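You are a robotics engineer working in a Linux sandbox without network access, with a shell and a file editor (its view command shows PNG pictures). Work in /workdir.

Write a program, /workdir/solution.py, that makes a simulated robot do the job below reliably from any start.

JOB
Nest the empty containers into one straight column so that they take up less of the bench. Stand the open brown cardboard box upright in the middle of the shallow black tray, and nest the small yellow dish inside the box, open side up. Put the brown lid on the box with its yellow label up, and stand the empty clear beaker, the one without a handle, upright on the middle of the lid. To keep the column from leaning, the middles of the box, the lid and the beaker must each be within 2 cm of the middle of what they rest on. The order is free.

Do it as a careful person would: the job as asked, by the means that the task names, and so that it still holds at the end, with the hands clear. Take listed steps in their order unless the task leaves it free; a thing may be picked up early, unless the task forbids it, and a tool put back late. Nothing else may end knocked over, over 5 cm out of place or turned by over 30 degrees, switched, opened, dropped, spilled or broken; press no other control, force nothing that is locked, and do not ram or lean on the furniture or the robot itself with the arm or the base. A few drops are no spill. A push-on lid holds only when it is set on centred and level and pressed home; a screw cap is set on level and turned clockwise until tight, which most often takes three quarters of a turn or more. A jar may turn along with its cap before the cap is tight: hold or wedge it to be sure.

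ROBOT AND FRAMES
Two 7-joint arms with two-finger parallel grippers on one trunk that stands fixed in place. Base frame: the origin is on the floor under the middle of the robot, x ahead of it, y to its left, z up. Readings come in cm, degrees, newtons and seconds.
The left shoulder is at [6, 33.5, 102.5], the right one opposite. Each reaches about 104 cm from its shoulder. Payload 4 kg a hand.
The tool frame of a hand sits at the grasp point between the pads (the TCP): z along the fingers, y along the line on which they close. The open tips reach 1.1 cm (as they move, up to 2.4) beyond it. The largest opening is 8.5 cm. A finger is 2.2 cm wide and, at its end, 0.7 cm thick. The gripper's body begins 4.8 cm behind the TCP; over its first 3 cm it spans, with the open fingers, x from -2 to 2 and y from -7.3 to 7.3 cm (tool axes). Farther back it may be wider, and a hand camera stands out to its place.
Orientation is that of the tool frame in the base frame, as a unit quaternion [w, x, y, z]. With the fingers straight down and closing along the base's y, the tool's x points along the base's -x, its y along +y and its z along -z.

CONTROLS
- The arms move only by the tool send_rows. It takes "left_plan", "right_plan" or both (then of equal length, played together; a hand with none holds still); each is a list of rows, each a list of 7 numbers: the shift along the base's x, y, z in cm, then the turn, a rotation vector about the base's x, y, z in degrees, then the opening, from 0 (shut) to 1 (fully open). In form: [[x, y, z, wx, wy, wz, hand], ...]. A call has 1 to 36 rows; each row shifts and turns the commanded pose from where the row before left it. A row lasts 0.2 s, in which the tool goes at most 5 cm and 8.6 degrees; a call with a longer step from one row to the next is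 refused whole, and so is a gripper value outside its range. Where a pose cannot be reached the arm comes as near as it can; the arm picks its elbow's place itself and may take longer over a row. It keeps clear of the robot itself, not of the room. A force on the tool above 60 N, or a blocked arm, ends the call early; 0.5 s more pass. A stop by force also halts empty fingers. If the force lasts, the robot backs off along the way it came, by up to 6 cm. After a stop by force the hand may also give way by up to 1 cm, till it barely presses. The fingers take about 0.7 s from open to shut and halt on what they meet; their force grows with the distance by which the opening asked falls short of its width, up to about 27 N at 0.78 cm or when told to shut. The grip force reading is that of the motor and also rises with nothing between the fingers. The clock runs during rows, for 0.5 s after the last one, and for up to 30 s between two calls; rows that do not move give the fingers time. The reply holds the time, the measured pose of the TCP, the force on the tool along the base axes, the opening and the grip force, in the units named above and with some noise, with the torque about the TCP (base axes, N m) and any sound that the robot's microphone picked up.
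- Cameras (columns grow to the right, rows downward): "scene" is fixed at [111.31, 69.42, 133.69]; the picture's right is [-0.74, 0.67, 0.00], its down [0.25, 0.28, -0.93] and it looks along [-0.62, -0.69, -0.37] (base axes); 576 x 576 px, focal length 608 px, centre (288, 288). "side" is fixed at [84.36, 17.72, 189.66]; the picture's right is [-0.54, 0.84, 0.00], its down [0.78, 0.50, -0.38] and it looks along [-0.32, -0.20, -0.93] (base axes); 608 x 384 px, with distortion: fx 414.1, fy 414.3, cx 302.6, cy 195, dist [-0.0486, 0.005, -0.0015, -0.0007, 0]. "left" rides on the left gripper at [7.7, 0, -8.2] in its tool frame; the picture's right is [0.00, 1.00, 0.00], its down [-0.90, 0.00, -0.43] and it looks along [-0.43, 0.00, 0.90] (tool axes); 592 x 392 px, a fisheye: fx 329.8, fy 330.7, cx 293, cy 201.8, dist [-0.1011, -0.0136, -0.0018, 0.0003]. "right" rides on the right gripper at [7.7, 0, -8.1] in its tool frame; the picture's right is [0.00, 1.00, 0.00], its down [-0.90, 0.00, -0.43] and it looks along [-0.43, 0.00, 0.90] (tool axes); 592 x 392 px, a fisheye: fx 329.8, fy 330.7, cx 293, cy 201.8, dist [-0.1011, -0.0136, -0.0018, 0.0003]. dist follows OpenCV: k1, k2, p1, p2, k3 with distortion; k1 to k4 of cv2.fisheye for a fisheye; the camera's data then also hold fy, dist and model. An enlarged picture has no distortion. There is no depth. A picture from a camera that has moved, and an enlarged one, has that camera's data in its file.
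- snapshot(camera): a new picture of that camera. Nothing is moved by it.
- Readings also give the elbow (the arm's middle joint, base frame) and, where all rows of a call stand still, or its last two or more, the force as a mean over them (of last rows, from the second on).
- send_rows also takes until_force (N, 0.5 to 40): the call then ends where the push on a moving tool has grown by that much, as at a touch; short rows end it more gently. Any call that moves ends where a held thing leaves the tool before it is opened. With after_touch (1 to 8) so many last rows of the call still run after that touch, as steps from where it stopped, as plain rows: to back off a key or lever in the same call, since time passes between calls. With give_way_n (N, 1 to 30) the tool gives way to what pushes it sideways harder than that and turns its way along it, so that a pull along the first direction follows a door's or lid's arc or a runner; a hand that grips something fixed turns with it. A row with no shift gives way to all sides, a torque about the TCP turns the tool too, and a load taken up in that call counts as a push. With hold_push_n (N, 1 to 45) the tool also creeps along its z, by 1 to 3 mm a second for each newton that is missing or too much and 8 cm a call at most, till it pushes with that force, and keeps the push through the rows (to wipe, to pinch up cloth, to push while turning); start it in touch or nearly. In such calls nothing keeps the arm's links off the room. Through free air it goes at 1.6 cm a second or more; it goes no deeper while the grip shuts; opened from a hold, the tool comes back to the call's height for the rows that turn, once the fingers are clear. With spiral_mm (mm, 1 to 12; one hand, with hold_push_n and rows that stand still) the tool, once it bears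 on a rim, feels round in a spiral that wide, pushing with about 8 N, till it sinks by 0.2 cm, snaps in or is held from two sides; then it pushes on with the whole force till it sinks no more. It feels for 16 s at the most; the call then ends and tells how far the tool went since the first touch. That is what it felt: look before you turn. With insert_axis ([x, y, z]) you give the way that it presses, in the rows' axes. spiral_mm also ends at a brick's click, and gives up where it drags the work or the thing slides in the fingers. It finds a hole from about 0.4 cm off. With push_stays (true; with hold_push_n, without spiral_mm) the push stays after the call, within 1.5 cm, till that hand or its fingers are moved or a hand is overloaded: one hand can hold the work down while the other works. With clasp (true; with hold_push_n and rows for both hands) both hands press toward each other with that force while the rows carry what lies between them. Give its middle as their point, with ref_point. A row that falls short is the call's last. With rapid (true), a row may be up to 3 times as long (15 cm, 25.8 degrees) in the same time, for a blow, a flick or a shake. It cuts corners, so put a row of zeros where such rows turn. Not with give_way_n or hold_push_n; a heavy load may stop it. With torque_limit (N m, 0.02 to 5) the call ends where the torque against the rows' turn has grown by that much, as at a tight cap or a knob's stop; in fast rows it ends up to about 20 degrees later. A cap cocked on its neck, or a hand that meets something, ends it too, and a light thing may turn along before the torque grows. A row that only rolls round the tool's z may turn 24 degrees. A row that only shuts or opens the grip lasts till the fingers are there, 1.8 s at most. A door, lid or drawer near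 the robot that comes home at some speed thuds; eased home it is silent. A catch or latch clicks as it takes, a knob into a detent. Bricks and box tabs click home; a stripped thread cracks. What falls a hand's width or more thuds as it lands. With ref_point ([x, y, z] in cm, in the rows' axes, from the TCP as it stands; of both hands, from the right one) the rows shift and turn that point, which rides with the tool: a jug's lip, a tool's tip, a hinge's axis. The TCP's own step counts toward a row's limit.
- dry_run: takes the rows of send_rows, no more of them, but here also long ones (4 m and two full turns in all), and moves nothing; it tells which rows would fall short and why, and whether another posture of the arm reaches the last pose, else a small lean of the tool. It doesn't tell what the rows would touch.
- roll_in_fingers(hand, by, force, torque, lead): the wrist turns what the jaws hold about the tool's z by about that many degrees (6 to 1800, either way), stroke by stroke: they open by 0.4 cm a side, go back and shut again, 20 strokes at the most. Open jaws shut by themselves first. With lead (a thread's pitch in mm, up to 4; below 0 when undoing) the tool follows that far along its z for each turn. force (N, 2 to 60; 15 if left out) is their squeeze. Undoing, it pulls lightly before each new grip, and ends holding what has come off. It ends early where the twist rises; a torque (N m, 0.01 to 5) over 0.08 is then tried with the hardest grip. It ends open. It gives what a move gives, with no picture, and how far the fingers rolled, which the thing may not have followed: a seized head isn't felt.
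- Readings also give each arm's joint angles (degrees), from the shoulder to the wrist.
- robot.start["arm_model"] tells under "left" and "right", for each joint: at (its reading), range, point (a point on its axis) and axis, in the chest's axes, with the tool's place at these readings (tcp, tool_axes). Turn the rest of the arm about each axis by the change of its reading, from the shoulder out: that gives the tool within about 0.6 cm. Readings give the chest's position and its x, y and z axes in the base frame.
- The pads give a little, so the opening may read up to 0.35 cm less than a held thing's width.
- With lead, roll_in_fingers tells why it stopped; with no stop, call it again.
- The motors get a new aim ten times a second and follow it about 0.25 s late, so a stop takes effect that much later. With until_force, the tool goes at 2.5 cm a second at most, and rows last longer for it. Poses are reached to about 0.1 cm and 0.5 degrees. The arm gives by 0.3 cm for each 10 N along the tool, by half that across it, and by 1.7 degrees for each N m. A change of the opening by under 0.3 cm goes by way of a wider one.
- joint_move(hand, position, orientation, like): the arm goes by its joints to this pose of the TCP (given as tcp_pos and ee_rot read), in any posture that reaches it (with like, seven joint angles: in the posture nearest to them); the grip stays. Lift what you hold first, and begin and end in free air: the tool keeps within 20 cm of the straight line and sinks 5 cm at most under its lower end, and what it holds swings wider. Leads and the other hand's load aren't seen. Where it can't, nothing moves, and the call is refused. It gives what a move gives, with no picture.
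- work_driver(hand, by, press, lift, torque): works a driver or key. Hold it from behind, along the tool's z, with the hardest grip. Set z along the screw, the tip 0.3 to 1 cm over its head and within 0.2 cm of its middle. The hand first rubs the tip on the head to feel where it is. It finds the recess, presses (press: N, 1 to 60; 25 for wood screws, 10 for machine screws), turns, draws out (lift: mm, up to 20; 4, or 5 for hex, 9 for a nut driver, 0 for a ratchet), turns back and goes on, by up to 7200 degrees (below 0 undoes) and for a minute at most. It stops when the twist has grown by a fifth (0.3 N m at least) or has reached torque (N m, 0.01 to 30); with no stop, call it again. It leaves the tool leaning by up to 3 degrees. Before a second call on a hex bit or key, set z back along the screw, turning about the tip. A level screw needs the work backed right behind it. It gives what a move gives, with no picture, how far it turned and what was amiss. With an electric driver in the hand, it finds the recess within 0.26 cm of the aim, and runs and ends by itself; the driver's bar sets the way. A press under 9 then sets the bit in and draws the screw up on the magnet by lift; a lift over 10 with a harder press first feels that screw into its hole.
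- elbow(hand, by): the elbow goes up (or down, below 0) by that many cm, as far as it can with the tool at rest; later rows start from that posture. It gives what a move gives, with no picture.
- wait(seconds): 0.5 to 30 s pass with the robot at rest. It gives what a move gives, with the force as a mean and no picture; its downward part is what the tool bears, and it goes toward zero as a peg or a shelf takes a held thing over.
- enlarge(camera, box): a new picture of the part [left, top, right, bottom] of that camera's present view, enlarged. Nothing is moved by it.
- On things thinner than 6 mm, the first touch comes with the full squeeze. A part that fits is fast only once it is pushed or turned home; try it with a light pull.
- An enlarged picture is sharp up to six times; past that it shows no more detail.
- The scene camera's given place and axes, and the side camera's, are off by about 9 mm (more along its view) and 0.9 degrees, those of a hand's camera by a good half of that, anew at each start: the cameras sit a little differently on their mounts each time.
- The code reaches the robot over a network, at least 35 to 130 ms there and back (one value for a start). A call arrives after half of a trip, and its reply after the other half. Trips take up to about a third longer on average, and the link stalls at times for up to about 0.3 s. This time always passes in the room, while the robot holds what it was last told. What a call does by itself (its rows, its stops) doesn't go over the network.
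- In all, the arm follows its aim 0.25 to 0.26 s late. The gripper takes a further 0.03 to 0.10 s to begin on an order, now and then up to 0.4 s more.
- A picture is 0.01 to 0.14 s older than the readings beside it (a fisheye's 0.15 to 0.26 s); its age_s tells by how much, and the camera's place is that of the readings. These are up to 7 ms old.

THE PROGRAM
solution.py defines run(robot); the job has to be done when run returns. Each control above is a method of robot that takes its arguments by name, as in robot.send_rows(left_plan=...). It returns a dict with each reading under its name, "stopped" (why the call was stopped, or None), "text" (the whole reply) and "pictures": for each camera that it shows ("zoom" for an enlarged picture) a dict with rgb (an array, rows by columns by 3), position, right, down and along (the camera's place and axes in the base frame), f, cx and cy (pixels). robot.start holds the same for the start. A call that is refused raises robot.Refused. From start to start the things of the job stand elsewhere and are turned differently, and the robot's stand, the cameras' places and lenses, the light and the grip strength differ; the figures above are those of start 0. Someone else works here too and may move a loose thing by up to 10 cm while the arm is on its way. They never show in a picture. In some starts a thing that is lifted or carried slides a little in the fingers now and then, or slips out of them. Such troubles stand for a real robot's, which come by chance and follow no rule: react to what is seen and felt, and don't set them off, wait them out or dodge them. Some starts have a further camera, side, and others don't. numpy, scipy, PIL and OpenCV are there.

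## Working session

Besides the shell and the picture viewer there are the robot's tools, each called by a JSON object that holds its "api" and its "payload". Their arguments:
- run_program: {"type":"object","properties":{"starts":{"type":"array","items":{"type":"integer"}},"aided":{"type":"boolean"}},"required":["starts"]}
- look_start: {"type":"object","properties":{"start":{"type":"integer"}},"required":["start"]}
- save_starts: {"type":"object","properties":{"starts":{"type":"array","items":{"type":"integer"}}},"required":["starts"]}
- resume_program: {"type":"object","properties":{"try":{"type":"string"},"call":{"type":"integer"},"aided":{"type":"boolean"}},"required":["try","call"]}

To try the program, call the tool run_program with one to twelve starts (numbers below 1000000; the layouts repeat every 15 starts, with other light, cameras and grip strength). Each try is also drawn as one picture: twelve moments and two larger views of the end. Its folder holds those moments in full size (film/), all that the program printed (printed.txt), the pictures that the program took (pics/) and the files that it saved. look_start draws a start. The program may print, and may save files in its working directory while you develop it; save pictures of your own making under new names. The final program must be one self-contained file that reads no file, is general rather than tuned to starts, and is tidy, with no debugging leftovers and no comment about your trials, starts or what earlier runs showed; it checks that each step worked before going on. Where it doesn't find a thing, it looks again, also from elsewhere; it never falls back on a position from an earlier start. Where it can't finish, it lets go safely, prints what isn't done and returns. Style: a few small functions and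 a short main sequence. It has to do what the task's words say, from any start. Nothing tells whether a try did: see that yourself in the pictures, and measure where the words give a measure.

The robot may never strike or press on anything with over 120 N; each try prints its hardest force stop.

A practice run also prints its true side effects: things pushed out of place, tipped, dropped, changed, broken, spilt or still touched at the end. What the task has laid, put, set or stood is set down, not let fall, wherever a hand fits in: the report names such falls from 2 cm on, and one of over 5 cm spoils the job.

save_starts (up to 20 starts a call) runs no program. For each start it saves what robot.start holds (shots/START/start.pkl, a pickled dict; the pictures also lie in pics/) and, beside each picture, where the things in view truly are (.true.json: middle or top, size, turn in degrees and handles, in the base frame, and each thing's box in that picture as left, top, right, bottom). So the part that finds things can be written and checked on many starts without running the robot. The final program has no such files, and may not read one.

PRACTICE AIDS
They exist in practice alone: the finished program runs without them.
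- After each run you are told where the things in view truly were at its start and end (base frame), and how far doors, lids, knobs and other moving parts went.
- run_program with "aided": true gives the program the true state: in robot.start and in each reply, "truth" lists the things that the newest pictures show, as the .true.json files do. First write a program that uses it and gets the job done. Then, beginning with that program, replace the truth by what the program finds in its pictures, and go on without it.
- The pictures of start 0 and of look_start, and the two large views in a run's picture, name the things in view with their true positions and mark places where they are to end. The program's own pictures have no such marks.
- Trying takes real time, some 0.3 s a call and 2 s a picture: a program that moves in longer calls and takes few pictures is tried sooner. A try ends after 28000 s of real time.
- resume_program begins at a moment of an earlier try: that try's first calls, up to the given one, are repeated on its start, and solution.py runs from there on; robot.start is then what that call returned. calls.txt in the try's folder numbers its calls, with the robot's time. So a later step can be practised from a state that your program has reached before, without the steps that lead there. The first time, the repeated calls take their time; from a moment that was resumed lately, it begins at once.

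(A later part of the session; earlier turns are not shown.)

View /workdir/pics/m_scene_0.jpg

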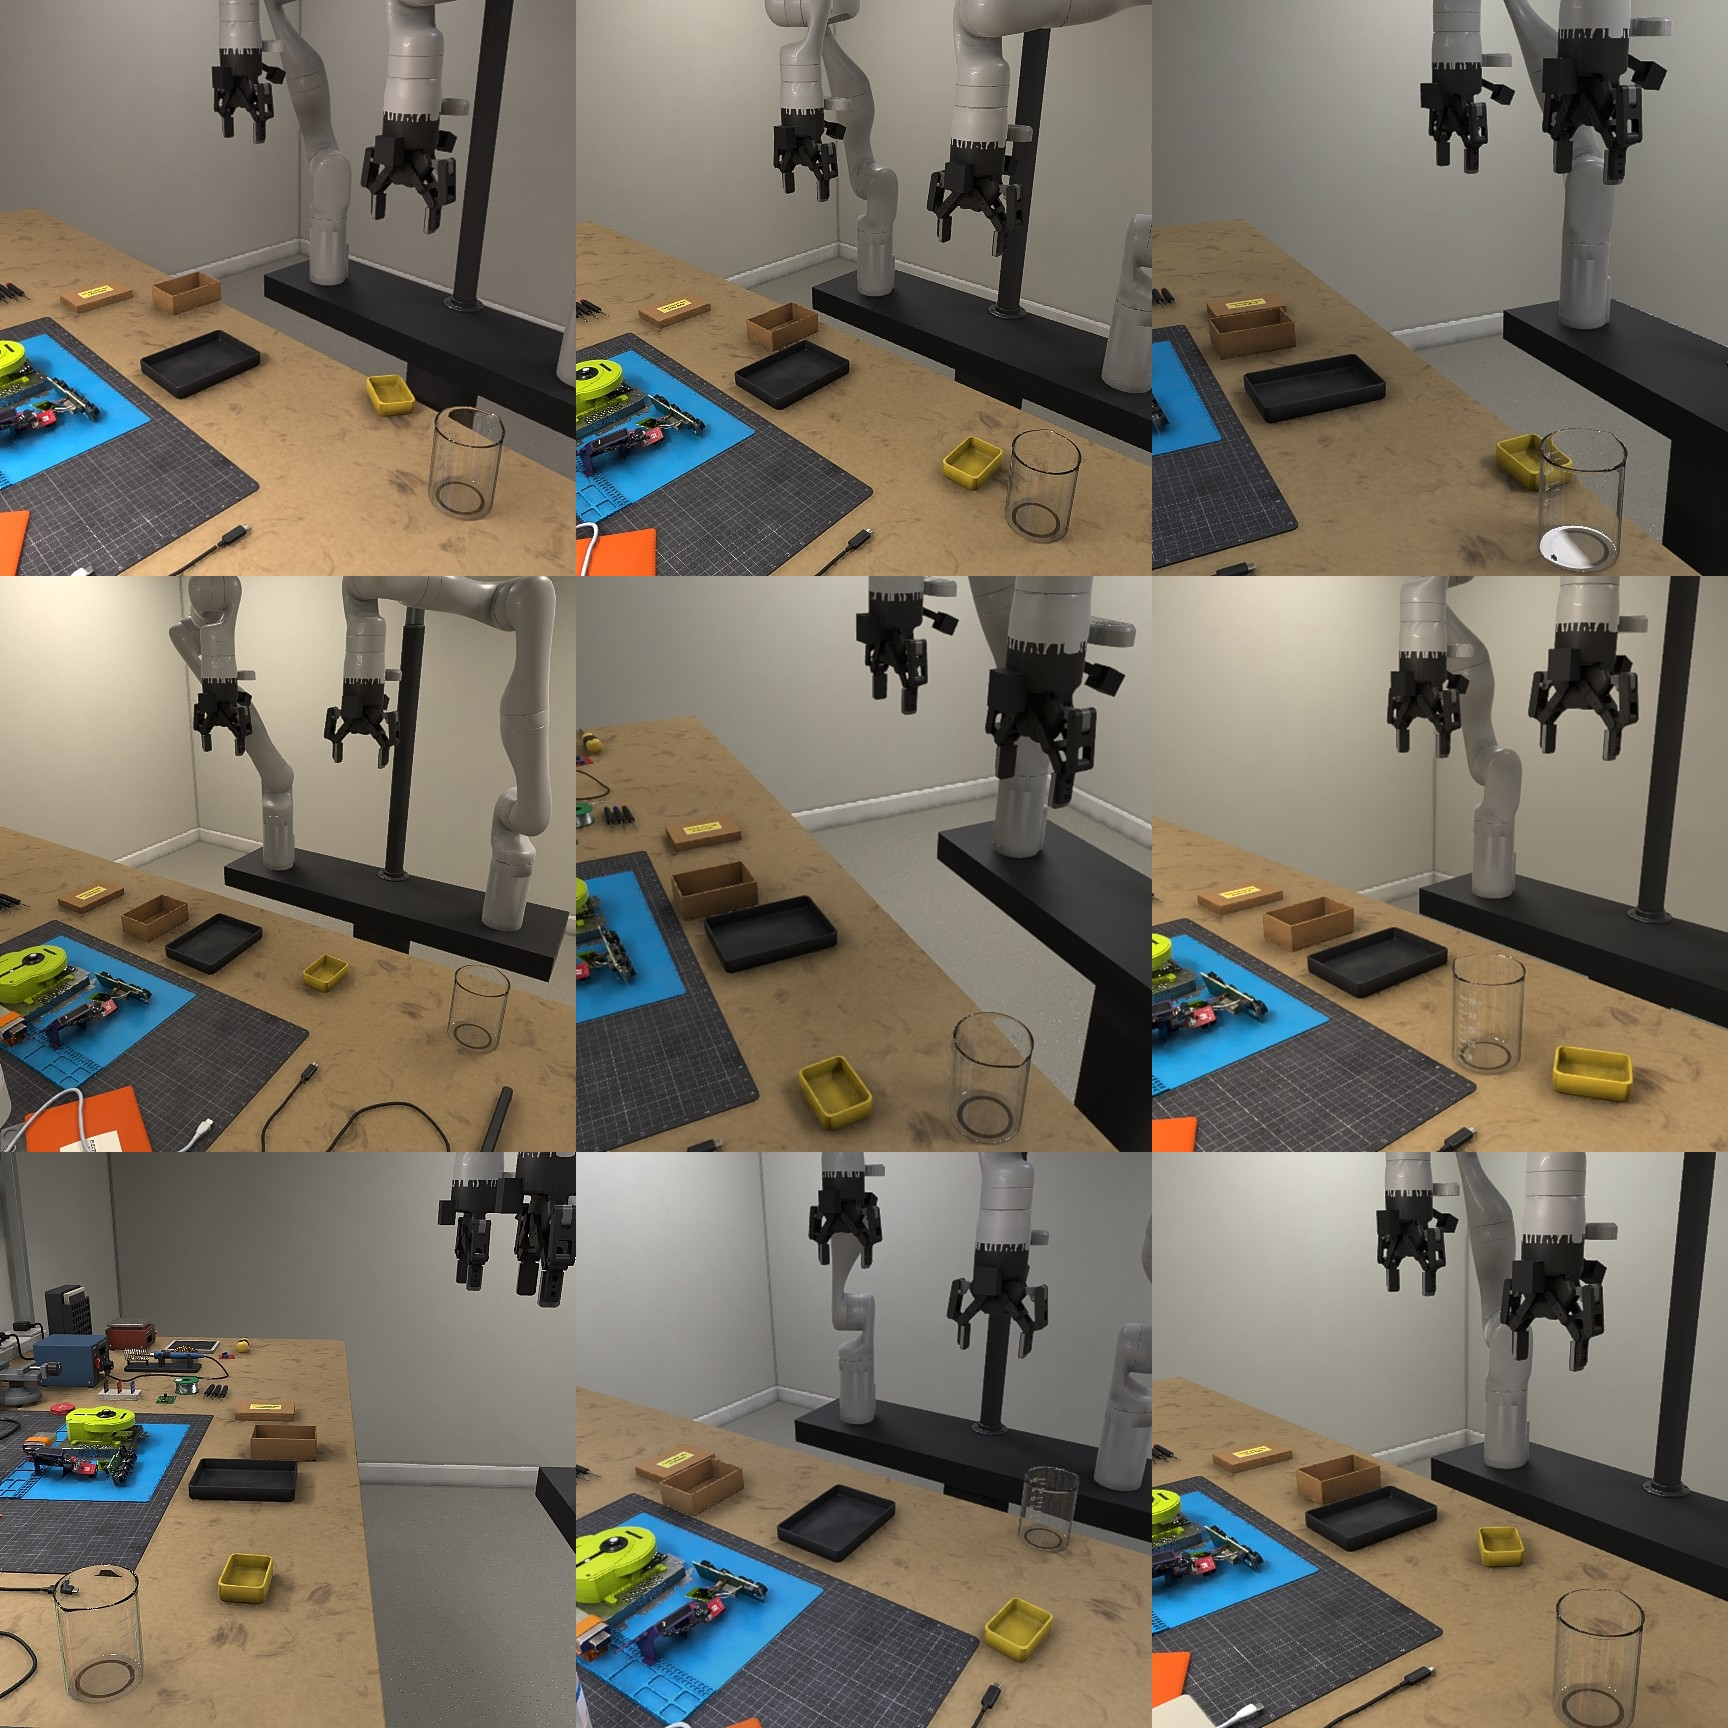

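View /workdir/pics/m_side_0.jpg

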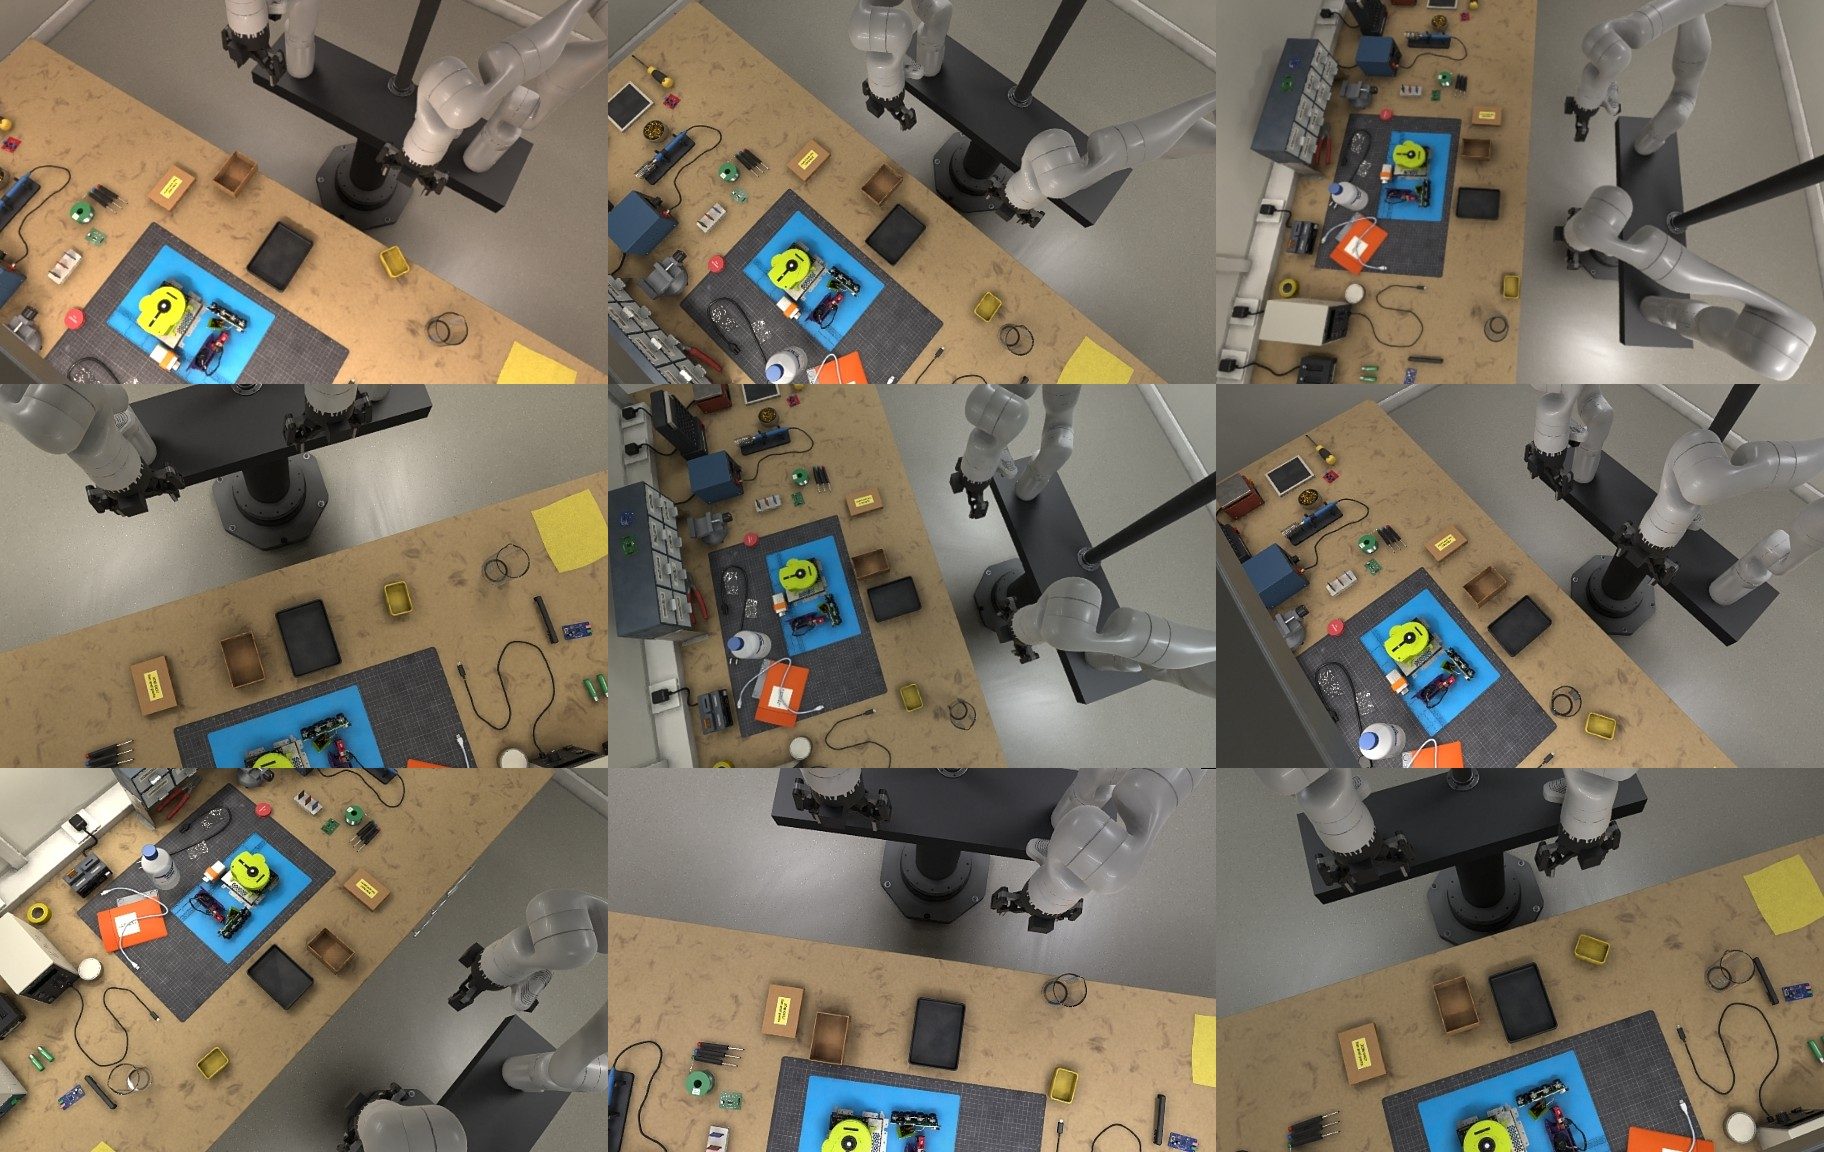

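View /workdir/pics/m_right_0.jpg

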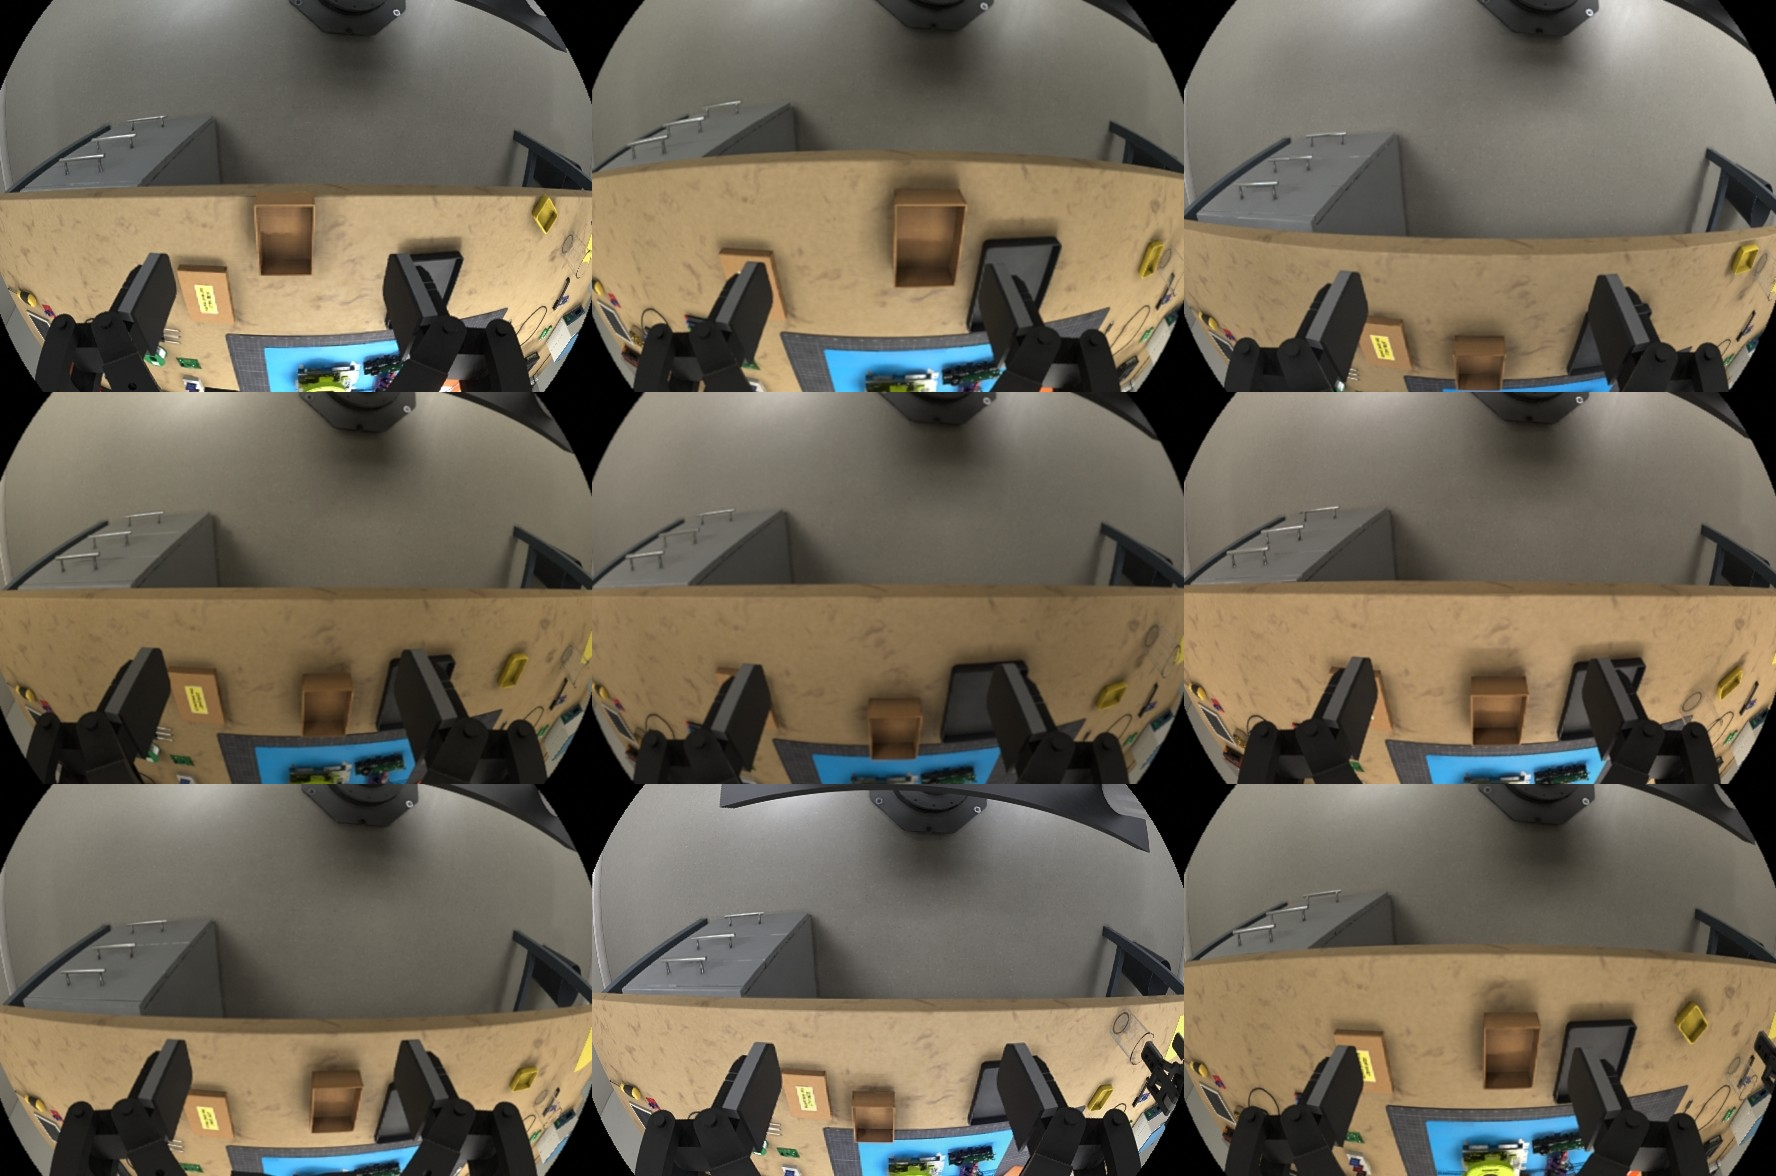

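```bash
cd /workdir; mkdir -p dev; cat > dev/base.py <<'E'
import pickle, time
import numpy as np, cv2
from scipy.spatial.transform import Rotation as Rot
DOWN = Rot.from_quat([0,1,0,0])
def down(yaw=0, pitch=0, roll=0):
    return Rot.from_euler('z',yaw,degrees=True)*Rot.from_euler('x',roll,degrees=True)*Rot.from_euler('y',pitch,degrees=True)*DOWN
class R:
    def __init__(s, robot):
        s.r=robot; s.last=robot.start; s.grip={'left':1.0,'right':1.0}; s.log=[]
    def pose(s,h):
        q=s.last[h+'_ee_rot']; return np.array(s.last[h+'_tcp_pos'],float), Rot.from_quat([q[1],q[2],q[3],q[0]])
    def rec(s,tag,rep):
        s.log.append((tag,rep))
        if 'left_tcp_pos' in rep: s.last=rep
        return rep
    def move(s,h,pos=None,rot=None,grip=None,step=4.0,turn=8.0,extra=0,tag='move',**kw):
        p,q=s.pose(h)
        d=np.zeros(3) if pos is None else np.array(pos)-p
        w=np.zeros(3) if rot is None else (rot*q.inv()).as_rotvec(degrees=True)
        if grip is not None: s.grip[h]=grip
        n=int(max(1,np.ceil(np.linalg.norm(d)/step),np.ceil(np.linalg.norm(w)/turn)))
        rows=[[*map(float,d/n),*map(float,w/n),s.grip[h]]]*n+[[0,0,0,0,0,0,s.grip[h]]]*extra
        rep=s.rec(tag,s.r.send_rows(**{h+'_plan':rows},**kw))
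        print(tag,h,'t',rep['clock'],rep[h+'_tcp_pos'],rep[h+'_ee_rot'],'F',rep[h+'_force'],'M',rep[h+'_moment'],'w',rep[h+'_width'],rep[h+'_gripper_force'],'stop',rep['stopped'],list(rep.get('pictures',{})))
        return rep
    def snap(s,c,tag='snap'):
        return s.rec(tag,s.r.snapshot(camera=c))
    def enl(s,c,box,tag='enl'):
        return s.rec(tag,s.r.enlarge(camera=c,box=box))
    def save(s):
        pickle.dump([('start',s.r.start)]+s.log,open('log.pkl','wb'))
def truth(rep):
    o={}
    tr=rep['truth']
    if isinstance(tr,dict): tr=tr['things']
    for t in tr:
        if 'centre' in t: o[t['name']]=t
    return o
E
cat > dev/e1.py <<'E'
def run(robot):
    r=R(robot)
    print(robot.start['truth'])
    T=truth(robot.start)
    try:
        lid=np.array(T['job box lid']['centre']); box=np.array(T['repair job box']['centre'])
        bk=np.array(T['lab beaker']['centre']); dish=np.array(T['scrap dish']['centre'])
        rep=r.move('right',[box[0],box[1],100],down())
        print(rep['text']); print(rep.keys())
        rep=r.snap('right'); print(rep['text']); print(rep.keys())
        rep=r.enl('right',[196,150,396,350]); print(rep['text']); print({k:(v if k!='rgb' else v.shape) for k,v in rep['pictures']['zoom'].items()})
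        r.move('right',[lid[0],lid[1],96],down())
        r.snap('right')
        r.move('left',[dish[0],dish[1],100],down())
        r.snap('left')
        r.move('left',[bk[0],bk[1],104],down())
        r.snap('left')
        r.enl('left',[176,130,416,370])
        r.move('left',[60,20,95],down(-45))
        r.snap('scene')
        r.enl('scene',[260,220,460,420])
        r.move('left',grip=7/8.5,extra=3)
        r.enl('scene',[260,220,460,420])
        r.enl('scene',[50,250,146,346])
    finally:
        r.save()
E
cat dev/base.py dev/e1.py > solution.py
```

```text
(no output)
```

{"api": "run_program", "payload": {"starts": [0], "aided": true}}

```text
start 0: the program ran to its end; ended at 13 s after 16 calls; force stops 0; side effects: none; picture: runs/002_start0/film.png
truly, at the start (base frame, cm): repair job box middle [54.8, -22.4, 87.9], turned 0.0 degrees; antistatic tray top [67.0, 0.0, 86.3], turned 0.0 degrees; scrap dish middle [53.1, 25.0, 87.1], turned 57.0 degrees; repair job box top [54.8, -22.4, 86.2], turned 0.0 degrees; job box lid middle [67.0, -35.0, 86.8], turned 0.0 degrees; lab beaker middle [61.8, 42.1, 90.7], turned -17.0 degrees; antistatic tray middle [67.0, 0.0, 87.1], turned 0.0 degrees; job label middle [67.0, -35.0, 87.6], turned 0.0 degrees
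truly, at the end (base frame, cm): repair job box middle [54.8, -22.4, 87.9], turned 0.0 degrees; antistatic tray top [67.0, 0.0, 86.3], turned 0.0 degrees; scrap dish middle [53.1, 25.0, 87.1], turned 57.0 degrees; repair job box top [54.8, -22.4, 86.2], turned 0.0 degrees; job box lid middle [67.0, -35.0, 86.8], turned 0.0 degrees; lab beaker middle [61.8, 42.1, 90.7], turned -17.0 degrees; job label middle [67.0, -35.0, 87.6], turned 0.0 degrees; fine screwdriver middle [77.1, -47.6, 86.5], turned 92.0 degrees; fine screwdriver middle [78.8, -48.0, 86.5], turned 90.0 degrees; fine screwdriver middle [80.5, -48.4, 86.5], turned 88.0 degrees; antistatic tray middle [67.0, 0.0, 87.1], turned 0.0 degrees; green test board middle [88.5, -43.5, 86.5], turned -86.0 degrees; solder reel middle [84.2, -50.5, 87.3], turned -90.0 degrees; supply lead plug middle [83.8, 30.0, 86.3], turned -90.0 degrees; card loader board middle [89.0, -16.3, 88.2], turned -88.0 degrees; memory card middle [95.7, -44.5, 87.9], turned -90.0 degrees
truly, parts that move: disc hub turns from 0 (shut) to 360 (open) degrees: -0 at the start, -0 to -0 on the way, -0 at the end
: 0.0, 'tilt': 0, 'foot_top_z': [86.0, 88.2]}, {'name': 'job label', 'centre': [67.0, -35.0, 87.6], 'size': [6.0, 2.8, 0.1], 'yaw': 0.0, 'tilt': 0, 'foot_top_z': [87.6, 87.7]}]
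move right t 2.1 [54.74, -22.47, 99.96] [-0.001, 0.0, 1.0, 0.0] F [-0.6, -0.1, 0.3] M [0.01, 0.02, -0.02] w 8.53 0.1 stop None []
clock: 2.1
left_tcp_pos: [42.61, 17.3, 108.48]
left_ee_rot: [0.001, 0.0, 1.0, -0.001]
left_force: [-0.8, 0.3, 0.2]
left_moment: [-0.01, 0.01, -0.01]
left_width: 8.53
left_gripper_force: 0.1
left_joint angles: [-0.4, 14.2, -30.5, 85.1, 7.2, 82.5, 149.7]
left_elbow: [15.9, 33.73, 143.46]
right_tcp_pos: [54.74, -22.47, 99.96]
right_ee_rot: [-0.001, 0.0, 1.0, 0.0]
right_force: [-0.6, -0.1, 0.3]
right_moment: [0.01, 0.02, -0.02]
right_width: 8.53
right_gripper_force: 0.1
right_joint angles: [-17.6, 38.5, -55.6, 76.9, 31.3, 80.6, 143.1]
right_elbow: [30.32, -41.63, 135.89]
right joints allow a turn about the tool's z of: [360.0, -50.0]
chest position: [0.01, -0.01, 102.48]
chest axes: [[1.0, 0.0, 0.0], [0.0, 1.0, 0.0], [0.0, 0.0, 1.0]]
dict_keys(['stopped', 'text', 'clock', 'left_tcp_pos', 'left_ee_rot', 'left_force', 'left_moment', 'left_width', 'left_gripper_force', 'left_joint angles', 'left_elbow', 'right_tcp_pos', 'right_ee_rot', 'right_force', 'right_moment', 'right_width', 'right_gripper_force', 'right_joint angles', 'right_elbow', "right joints allow a turn about the tool's z of", 'chest position', 'chest axes', 'truth', 'pictures'])
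taken
dict_keys(['stopped', 'text', 'taken', 'truth', 'pictures'])
2.56 times; it has an f, cx and cy of its own
{'position': array([ 46.99, -22.53, 108.15]), 'right': array([ 1.3e-03,  1.0e+00, -2.0e-04]), 'down': array([ 0.9029, -0.0011,  0.43  ]), 'along': array([ 4.300e-01, -7.000e-04, -9.029e-01]), 'f': 843.4, 'cx': 285.9, 'cy': 146.3, 'age_s': 0.203, 'rgb': (592, 592, 3)}
move right t 4.2 [66.91, -35.13, 95.94] [-0.001, 0.0, 1.0, 0.001] F [0.2, 0.5, 0.6] M [0.04, -0.01, -0.02] w 8.53 0.1 stop None []
move left t 5.7 [52.59, 25.12, 99.95] [-0.001, 0.001, 1.0, -0.002] F [0.1, 0.1, 0.8] M [0.01, 0.03, -0.03] w 8.53 0.1 stop None []
move left t 7.4 [62.24, 42.24, 103.95] [0.0, 0.0, 1.0, -0.003] F [-0.1, 0.2, 0.1] M [0.04, 0.04, 0.01] w 8.53 0.0 stop None []
move left t 10.5 [59.96, 20.11, 95.29] [0.001, 0.382, 0.924, 0.005] F [-0.3, 0.8, -0.4] M [-0.01, 0.01, -0.04] w 8.53 0.0 stop None []
move left t 13.2 [59.89, 20.06, 95.27] [0.001, 0.382, 0.924, 0.004] F [0.7, -0.3, -0.1] M [0.01, 0.03, -0.03] w 7.04 0.0 stop None []
```

```bash
cd /workdir; ls -R runs/002_start0 | head -60; cat runs/002_start0/calls.txt | cut -c1-200; python3 -c "
import pickle
L=pickle.load(open('runs/002_start0/log.pkl','rb'))
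for t,r in L:
    if t=='move': print([l for l in r['text'].split('\n') if 'joint' in l or ':' not in l])
"
```

```text
runs/002_start0:
calls.txt
film
film.png
log.pkl
pics
printed.txt
solution.py

runs/002_start0/film:
00_0s.png
01_0s.png
02_6s.png
03_6s.png
04_6s.png
05_6s.png
06_11s.png
07_11s.png
08_11s.png
09_11s.png
10_13s.png
11_13s.png

runs/002_start0/pics:
000_left.json
000_left.png
000_right.json
000_right.png
000_scene.json
000_scene.png
000_side.json
000_side.png
002_right.json
002_right.png
003_zoom.json
003_zoom.png
005_right.json
005_right.png
008_left.json
008_left.png
010_left.json
010_left.png
011_zoom.json
011_zoom.png
013_scene.json
013_scene.png
014_zoom.json
014_zoom.png
016_zoom.json
016_zoom.png
017_zoom.json
017_zoom.png
1 2.1 s send_rows
2 2.2 s snapshot
3 2.3 s enlarge
4 4.2 s send_rows
5 4.3 s snapshot
6 5.7 s send_rows
7 5.8 s snapshot
8 7.4 s send_rows
9 7.5 s snapshot
10 7.7 s enlarge
11 10.5 s send_rows
12 10.6 s snapshot
13 10.8 s enlarge
14 13.2 s send_rows
15 13.3 s enlarge
16 13.4 s enlarge
['left_joint angles: [-0.4, 14.2, -30.5, 85.1, 7.2, 82.5, 149.7]', 'right_joint angles: [-17.6, 38.5, -55.6, 76.9, 31.3, 80.6, 143.1]', "right joints allow a turn about the tool's z of: [360.0, -50.0]"]
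['left_joint angles: [-0.4, 14.1, -30.6, 85.1, 7.2, 82.5, 149.7]', 'right_joint angles: [-20.0, 53.3, -50.0, 52.7, 37.9, 87.3, 162.4]', "right joints allow a turn about the tool's z of: [360.0, -20.0]"]
['left_joint angles: [-7.7, 27.0, -26.5, 83.1, 12.0, 72.7, 160.2]', 'right_joint angles: [-20.0, 53.2, -50.0, 52.9, 37.9, 87.2, 162.3]', "left joints allow a turn about the tool's z of: [60.0, -360.0]"]
['left_joint angles: [-24.6, 41.8, -36.6, 53.2, 23.1, 91.0, 176.1]', 'right_joint angles: [-20.0, 53.2, -50.0, 52.8, 37.9, 87.2, 162.3]', "left joints allow a turn about the tool's z of: [0.0, -360.0]"]
['left_joint angles: [-16.4, 57.9, -77.0, 69.3, 56.2, 90.7, 175.6]', 'right_joint angles: [-20.0, 53.2, -50.0, 52.8, 37.9, 87.2, 162.3]', "left joints allow a turn about the tool's z of: [0.0, -360.0]"]
['left_joint angles: [-16.4, 57.9, -77.0, 69.4, 56.1, 90.7, 175.4]', 'right_joint angles: [-20.0, 53.3, -50.0, 52.8, 37.9, 87.2, 162.3]', "left joints allow a turn about the tool's z of: [0.0, -360.0]"]
```

```bash
cd /workdir; cat > dev/mont.py <<'E'
import sys
from PIL import Image, ImageDraw
out=sys.argv[1]; cols=int(sys.argv[2]); fs=sys.argv[3:]
ims=[Image.open(f).convert('RGB') for f in fs]
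w=max(i.width for i in ims); h=max(i.height for i in ims)
rows=(len(ims)+cols-1)//cols
M=Image.new('RGB',(w*cols,h*rows))
for k,i in enumerate(ims):
    M.paste(i,(k%cols*w,k//cols*h)); ImageDraw.Draw(M).text((k%cols*w+3,k//cols*h+3),fs[k].split('/')[-1],fill=(255,0,255))
M.save(out,quality=92)
E
P=runs/002_start0/pics; python3 dev/mont.py pics/a.jpg 2 $P/002_right.png $P/005_right.png $P/008_left.png $P/010_left.png;  python3 dev/mont.py pics/b.jpg 3 $P/003_zoom.png $P/011_zoom.png $P/013_scene.png $P/014_zoom.png $P/016_zoom.png $P/017_zoom.png
```

```text
(no output)
```

View /workdir/pics/a.jpg

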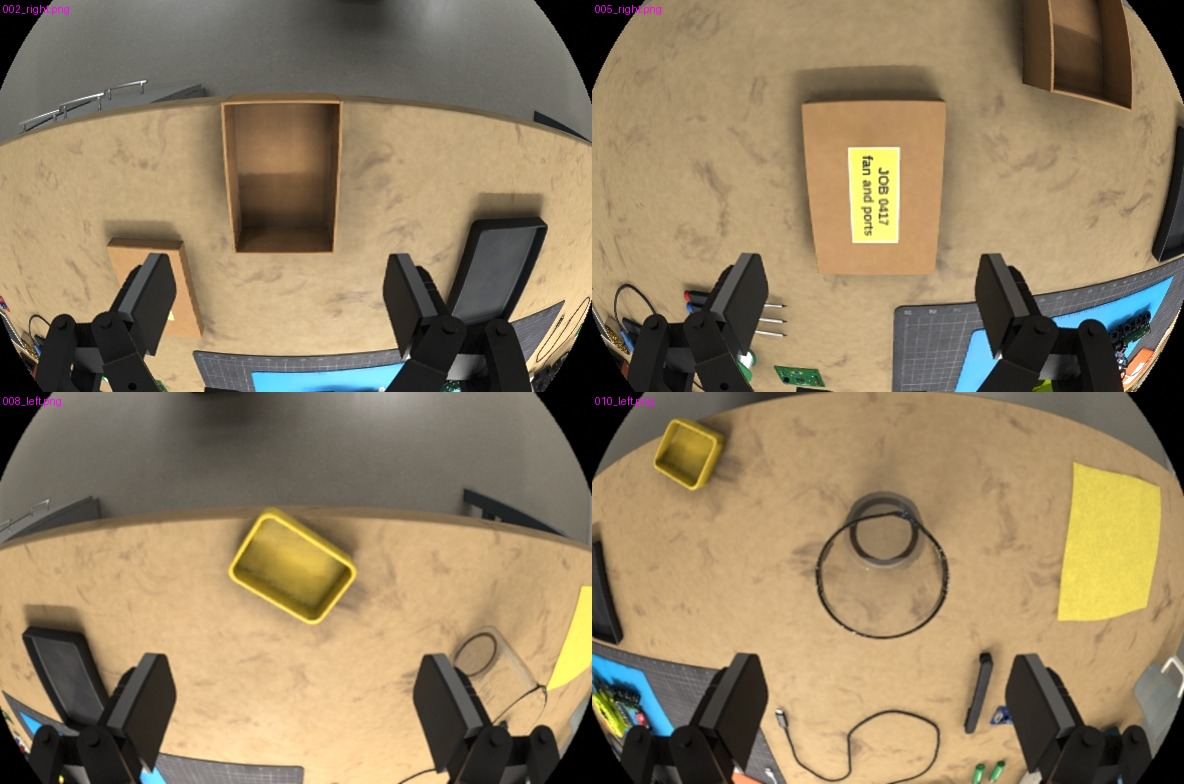

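View /workdir/pics/b.jpg

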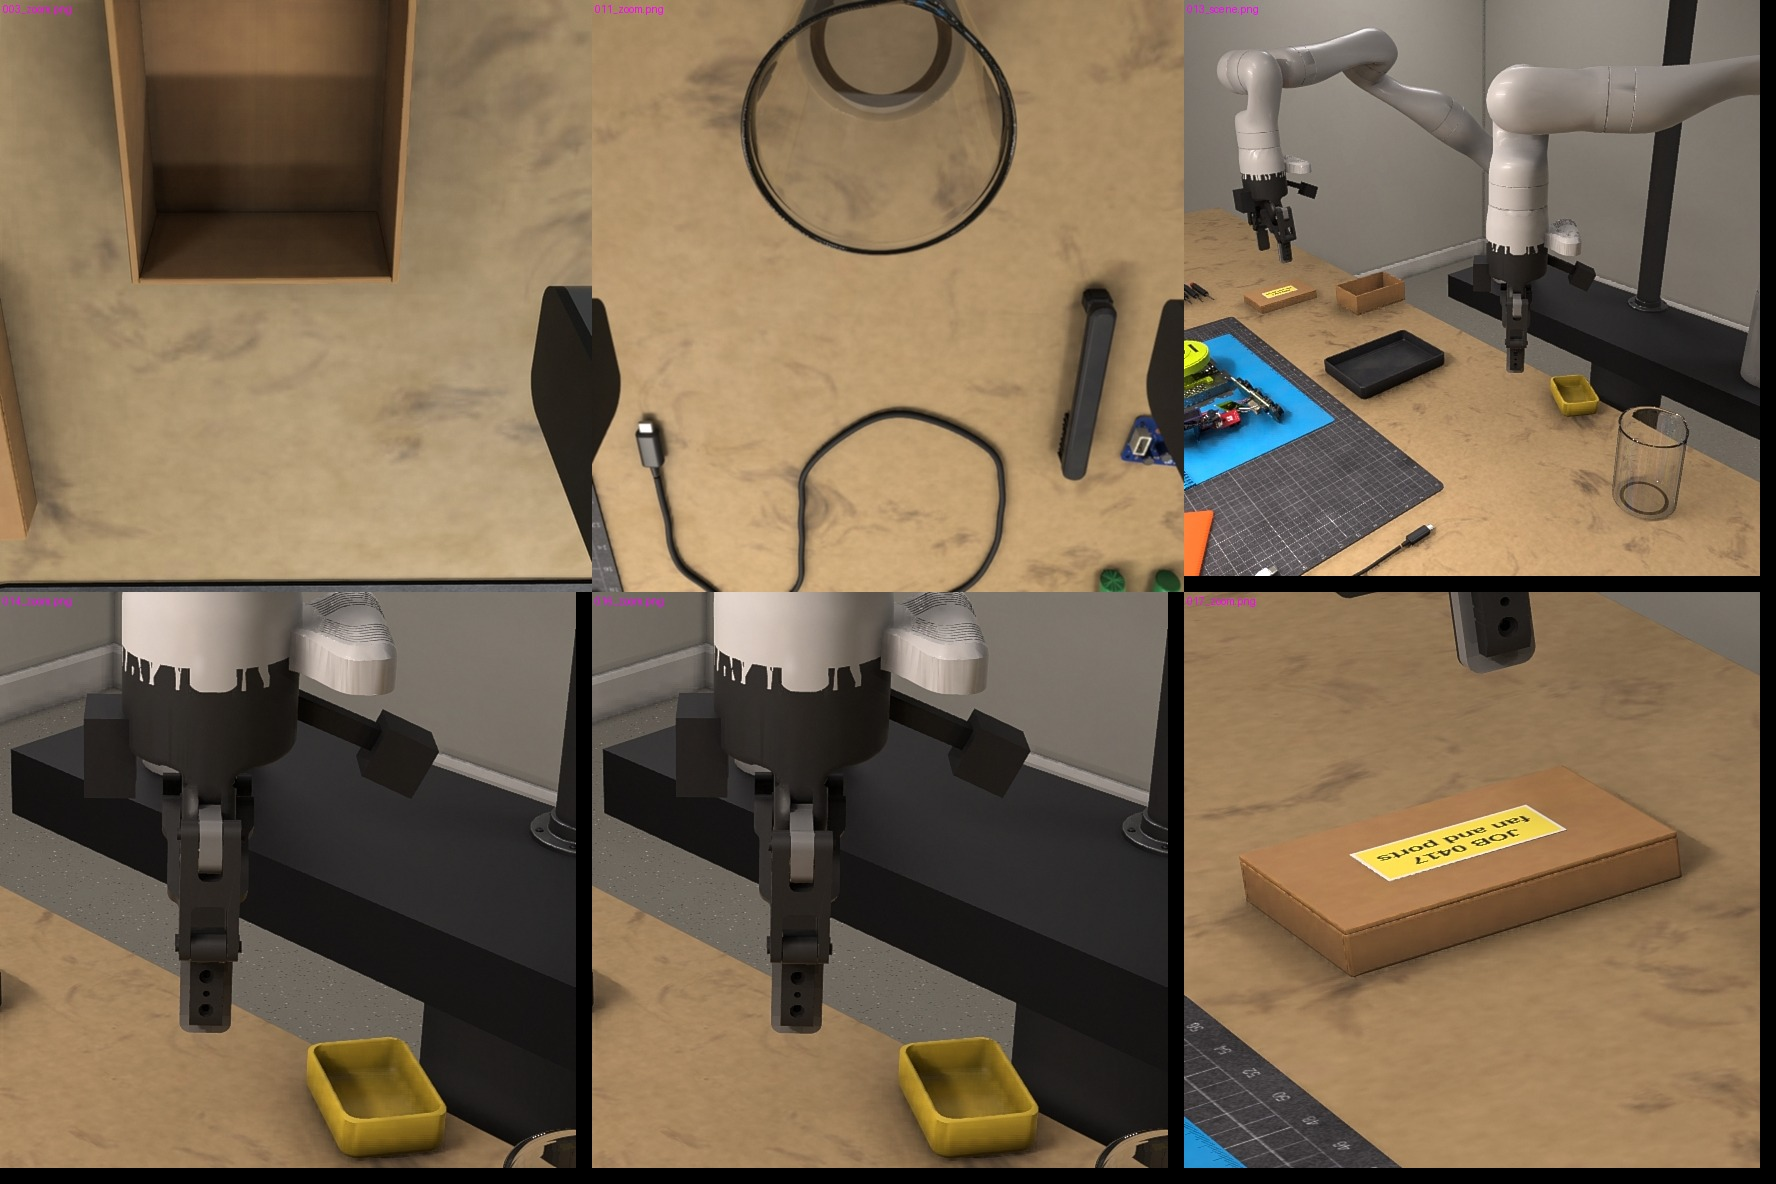

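```bash
cd /workdir; cat > dev/e2.py <<'E'
def tip(w): return 1.1+np.sqrt(5.715**2-(w/2-0.49)**2)-4.30
def go(r,h,pos,rot,grip=None,tol=0.04,tag='go'):
    r.move(h,pos,rot,grip,extra=2,tag=tag)
    for k in range(3):
        p,q=r.pose(h)
        if np.linalg.norm(p-pos)<tol and (rot*q.inv()).magnitude()<0.003: break
        r.move(h,pos,rot,extra=1,tag='  fix')
def show(r,n):
    t=truth(r.snap('side'))
    print('   TRUTH',[(k,t[k]['centre'],t[k]['yaw'],t[k]['tilt']) for k in n if k in t])
    return t
def pick(r,h,c,yaw,w,tipz,name):
    z=tipz+tip(w)
    go(r,h,[c[0],c[1],z+12],down(yaw),1.0)
    r.snap(h)
    go(r,h,[c[0],c[1],z+4],down(yaw))
    r.move(h,[c[0],c[1],z],until_force=5,step=1,tag='descend')
    r.move(h,grip=(w-1.0)/8.5,extra=3,tag='close')
    show(r,[name])
    r.move(h,[c[0],c[1],z+8],tag='lift',extra=1)
    r.snap(h)
    show(r,[name])
def place(r,h,c,yaw,w,tipz,name,op):
    z=tipz+tip(w)
    go(r,h,[c[0],c[1],z+6],down(yaw))
    r.snap(h)
    go(r,h,[c[0],c[1],z+3],down(yaw))
    r.move(h,[c[0],c[1],z-0.4],until_force=3,step=0.3,tag='lower')
    print('expected z',z, r.last['text'][-200:])
    show(r,[name,'repair job box'])
    r.move(h,grip=op/8.5,extra=3,tag='open')
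    show(r,[name,'repair job box'])
    p,_=r.pose(h)
    r.move(h,p+[0,0,10],tag='up',extra=1)
    r.snap(h)
    return show(r,[name,'repair job box'])
def run(robot):
    r=R(robot)
    T=truth(robot.start)
    try:
        lid=np.array(T['job box lid']['centre']); box=np.array(T['repair job box']['centre'])
        bk=np.array(T['lab beaker']['centre']); dish=np.array(T['scrap dish']['centre']); tray=np.array(T['antistatic tray']['centre'])
        pick(r,'right',box,0,7.2,88.0,'repair job box')
        t=place(r,'right',tray,0,7.2,88.3,'repair job box',8.3)
        go(r,'right',[60,-35,105],down())
        b=t['repair job box']['centre']
        pick(r,'left',dish,(T['scrap dish']['yaw']+90)%180,7.0,87.1,'scrap dish')
        t=place(r,'left',b,90,7.0,87.6,'scrap dish',7.4)
        go(r,'left',[60,25,105],down(45))
        r.enl('scene',[300,100,480,280])
        b=t['repair job box']['centre']
        pick(r,'right',lid,0,7.7,86.3,'job box lid')
        t=place(r,'right',b,0,7.7,89.0,'job box lid',8.5)
        go(r,'right',[60,-35,105],down())
        pick(r,'left',bk,(T['lab beaker']['yaw']+90)%180,7.1,92,'lab beaker')
        t=place(r,'left',b,45,7.1,96.3,'lab beaker',8.5)
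        go(r,'left',[60,30,110],down(45))
        r.enl('scene',[130,250,280,400])
    finally:
        r.save()
E
cat dev/base.py dev/e2.py > solution.py
```

```text
(no output)
```

{"api": "run_program", "payload": {"starts": [0], "aided": true}}

```text
start 0: the program ran to its end; ended at 155 s after 142 calls; force stops 0; side effects: beaker tipped; picture: runs/003_start0/film.png
truly, at the start (base frame, cm): repair job box middle [54.8, -22.4, 87.9], turned 0.0 degrees; antistatic tray top [67.0, 0.0, 86.3], turned 0.0 degrees; scrap dish middle [53.1, 25.0, 87.1], turned 57.0 degrees; repair job box top [54.8, -22.4, 86.2], turned 0.0 degrees; job box lid middle [67.0, -35.0, 86.8], turned 0.0 degrees; lab beaker middle [61.8, 42.1, 90.7], turned -17.0 degrees; antistatic tray middle [67.0, 0.0, 87.1], turned 0.0 degrees; job label middle [67.0, -35.0, 87.6], turned 0.0 degrees
truly, at the end (base frame, cm): repair job box middle [66.8, 0.1, 88.3], turned 0.0 degrees; antistatic tray top [67.0, 0.0, 86.3], turned 0.0 degrees; repair job box top [66.8, 0.1, 86.6], turned 0.0 degrees; job box lid middle [67.0, 0.1, 90.3], turned 1.0 degrees; lab beaker middle [68.3, 16.7, 89.3], turned -10.0 degrees; fine screwdriver middle [77.1, -47.6, 86.5], turned 92.0 degrees; fine screwdriver middle [78.8, -48.0, 86.5], turned 90.0 degrees; fine screwdriver middle [80.5, -48.4, 86.5], turned 88.0 degrees; supply lead plug middle [83.8, 30.0, 86.3], turned -90.0 degrees; solder reel middle [84.2, -50.5, 87.3], turned -90.0 degrees; green test board middle [88.5, -43.5, 86.5], turned -86.0 degrees; job label middle [67.1, 0.1, 91.1], turned 1.0 degrees; antistatic brush middle [79.0, 52.0, 86.8], turned 0.0 degrees; card adapter middle [89.2, -15.4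, 90.9], turned -88.0 degrees; card loader board middle [89.0, -16.3, 88.2], turned -88.0 degrees; antistatic tray middle [67.0, 0.0, 87.1], turned 0.0 degrees
truly, parts that move: disc hub turns from 0 (shut) to 360 (open) degrees: -0 at the start, -0 to -0 on the way, -0 at the end; fan push switch slides from 0 (shut) to 3 (open) mm: -0 at the start, -0 to -0 on the way, -0 at the end; fan rotor turns from 0 (shut) to 360 (open) degrees: 0 at the start, 0 to 0 on the way, 0 at the end; reset lever turns from 0 (shut) to 22 (open) degrees: -0 at the start, -0 to -0 on the way, -0 at the end
.03, 0.0] w 7.39 27.3 stop None []
  fix left t 138.3 [66.02, 4.54, 103.52] [0.002, -0.41, 0.912, -0.003] F [-0.1, 0.3, -1.2] M [-0.01, 0.0, 0.01] w 7.39 27.1 stop None []
  fix left t 139.1 [65.95, 4.46, 103.48] [0.001, -0.406, 0.914, -0.003] F [-0.1, 0.5, -1.4] M [0.0, 0.0, 0.03] w 7.39 26.7 stop None []
go left t 140.2 [66.03, 4.11, 103.24] [0.003, -0.406, 0.914, -0.004] F [-0.4, -0.1, -0.8] M [-0.02, -0.02, -0.01] w 7.39 26.9 stop None []
  fix left t 141.0 [66.06, 3.81, 103.0] [0.003, -0.402, 0.916, -0.004] F [-1.0, 0.0, -1.9] M [0.0, 0.0, 0.02] w 7.39 26.8 stop None []
  fix left t 141.8 [66.05, 3.47, 102.78] [0.003, -0.402, 0.916, -0.005] F [-0.3, 0.0, -1.0] M [0.0, 0.02, -0.02] w 7.39 27.0 stop None []
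  fix left t 142.8 [66.09, 3.18, 102.57] [0.004, -0.398, 0.917, -0.006] F [-0.2, 0.1, -1.4] M [-0.05, -0.04, 0.01] w 7.39 26.8 stop None []
lower left t 146.1 [66.72, 1.59, 99.26] [0.003, -0.398, 0.917, -0.005] F [0.4, 0.1, 0.0] M [-0.08, 0.04, 0.03] w 7.39 26.4 stop stopped in row 13 (left hand): the force on the tool changed by as much as was asked; the commanded pose now lies on the row's line, as far along as the tool got []
expected z 97.92676133654855 .0], [0.0, 1.0, 0.0], [0.0, 0.0, 1.0]]
stopped in row 13 (left hand): the force on the tool changed by as much as was asked; the commanded pose now lies on the row's line, as far along as the tool got
   TRUTH [('lab beaker', [66.9, 1.7, 96.3], -43.0, 1), ('repair job box', [66.8, 0.1, 88.3], 0.0, 0)]
open left t 147.8 [66.72, 1.59, 99.27] [0.003, -0.398, 0.917, -0.005] F [-0.4, -0.1, -1.0] M [0.02, -0.01, -0.03] w 8.52 0.0 stop None []
   TRUTH [('lab beaker', [67.5, 2.1, 95.9], -53.0, 8), ('repair job box', [66.8, 0.1, 88.3], 0.0, 0)]
up left t 148.9 [66.64, 1.59, 100.04] [0.004, -0.398, 0.917, -0.009] F [-0.1, 0.5, 0.9] M [0.01, 0.01, -0.01] w 8.52 0.0 stop None []
   TRUTH [('lab beaker', [67.5, 2.1, 95.9], -53.0, 8), ('repair job box', [66.8, 0.1, 88.3], 0.0, 0)]
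go left t 152.2 [60.05, 29.89, 109.97] [0.001, -0.386, 0.923, 0.002] F [0.5, 0.2, 0.2] M [0.04, 0.04, 0.0] w 8.52 0.1 stop None []
  fix left t 153.2 [59.97, 29.98, 110.05] [0.001, -0.381, 0.925, 0.002] F [0.8, -0.5, 0.2] M [0.01, 0.01, -0.01] w 8.52 0.0 stop None []
  fix left t 154.2 [59.98, 29.92, 110.06] [-0.001, -0.381, 0.925, -0.003] F [-0.2, -0.1, 0.0] M [-0.02, 0.0, -0.01] w 8.52 0.1 stop None []
  fix left t 155.2 [60.01, 30.02, 109.92] [0.0, -0.384, 0.923, 0.0] F [0.2, 0.8, -0.4] M [-0.04, 0.0, 0.0] w 8.52 0.1 stop None []
```

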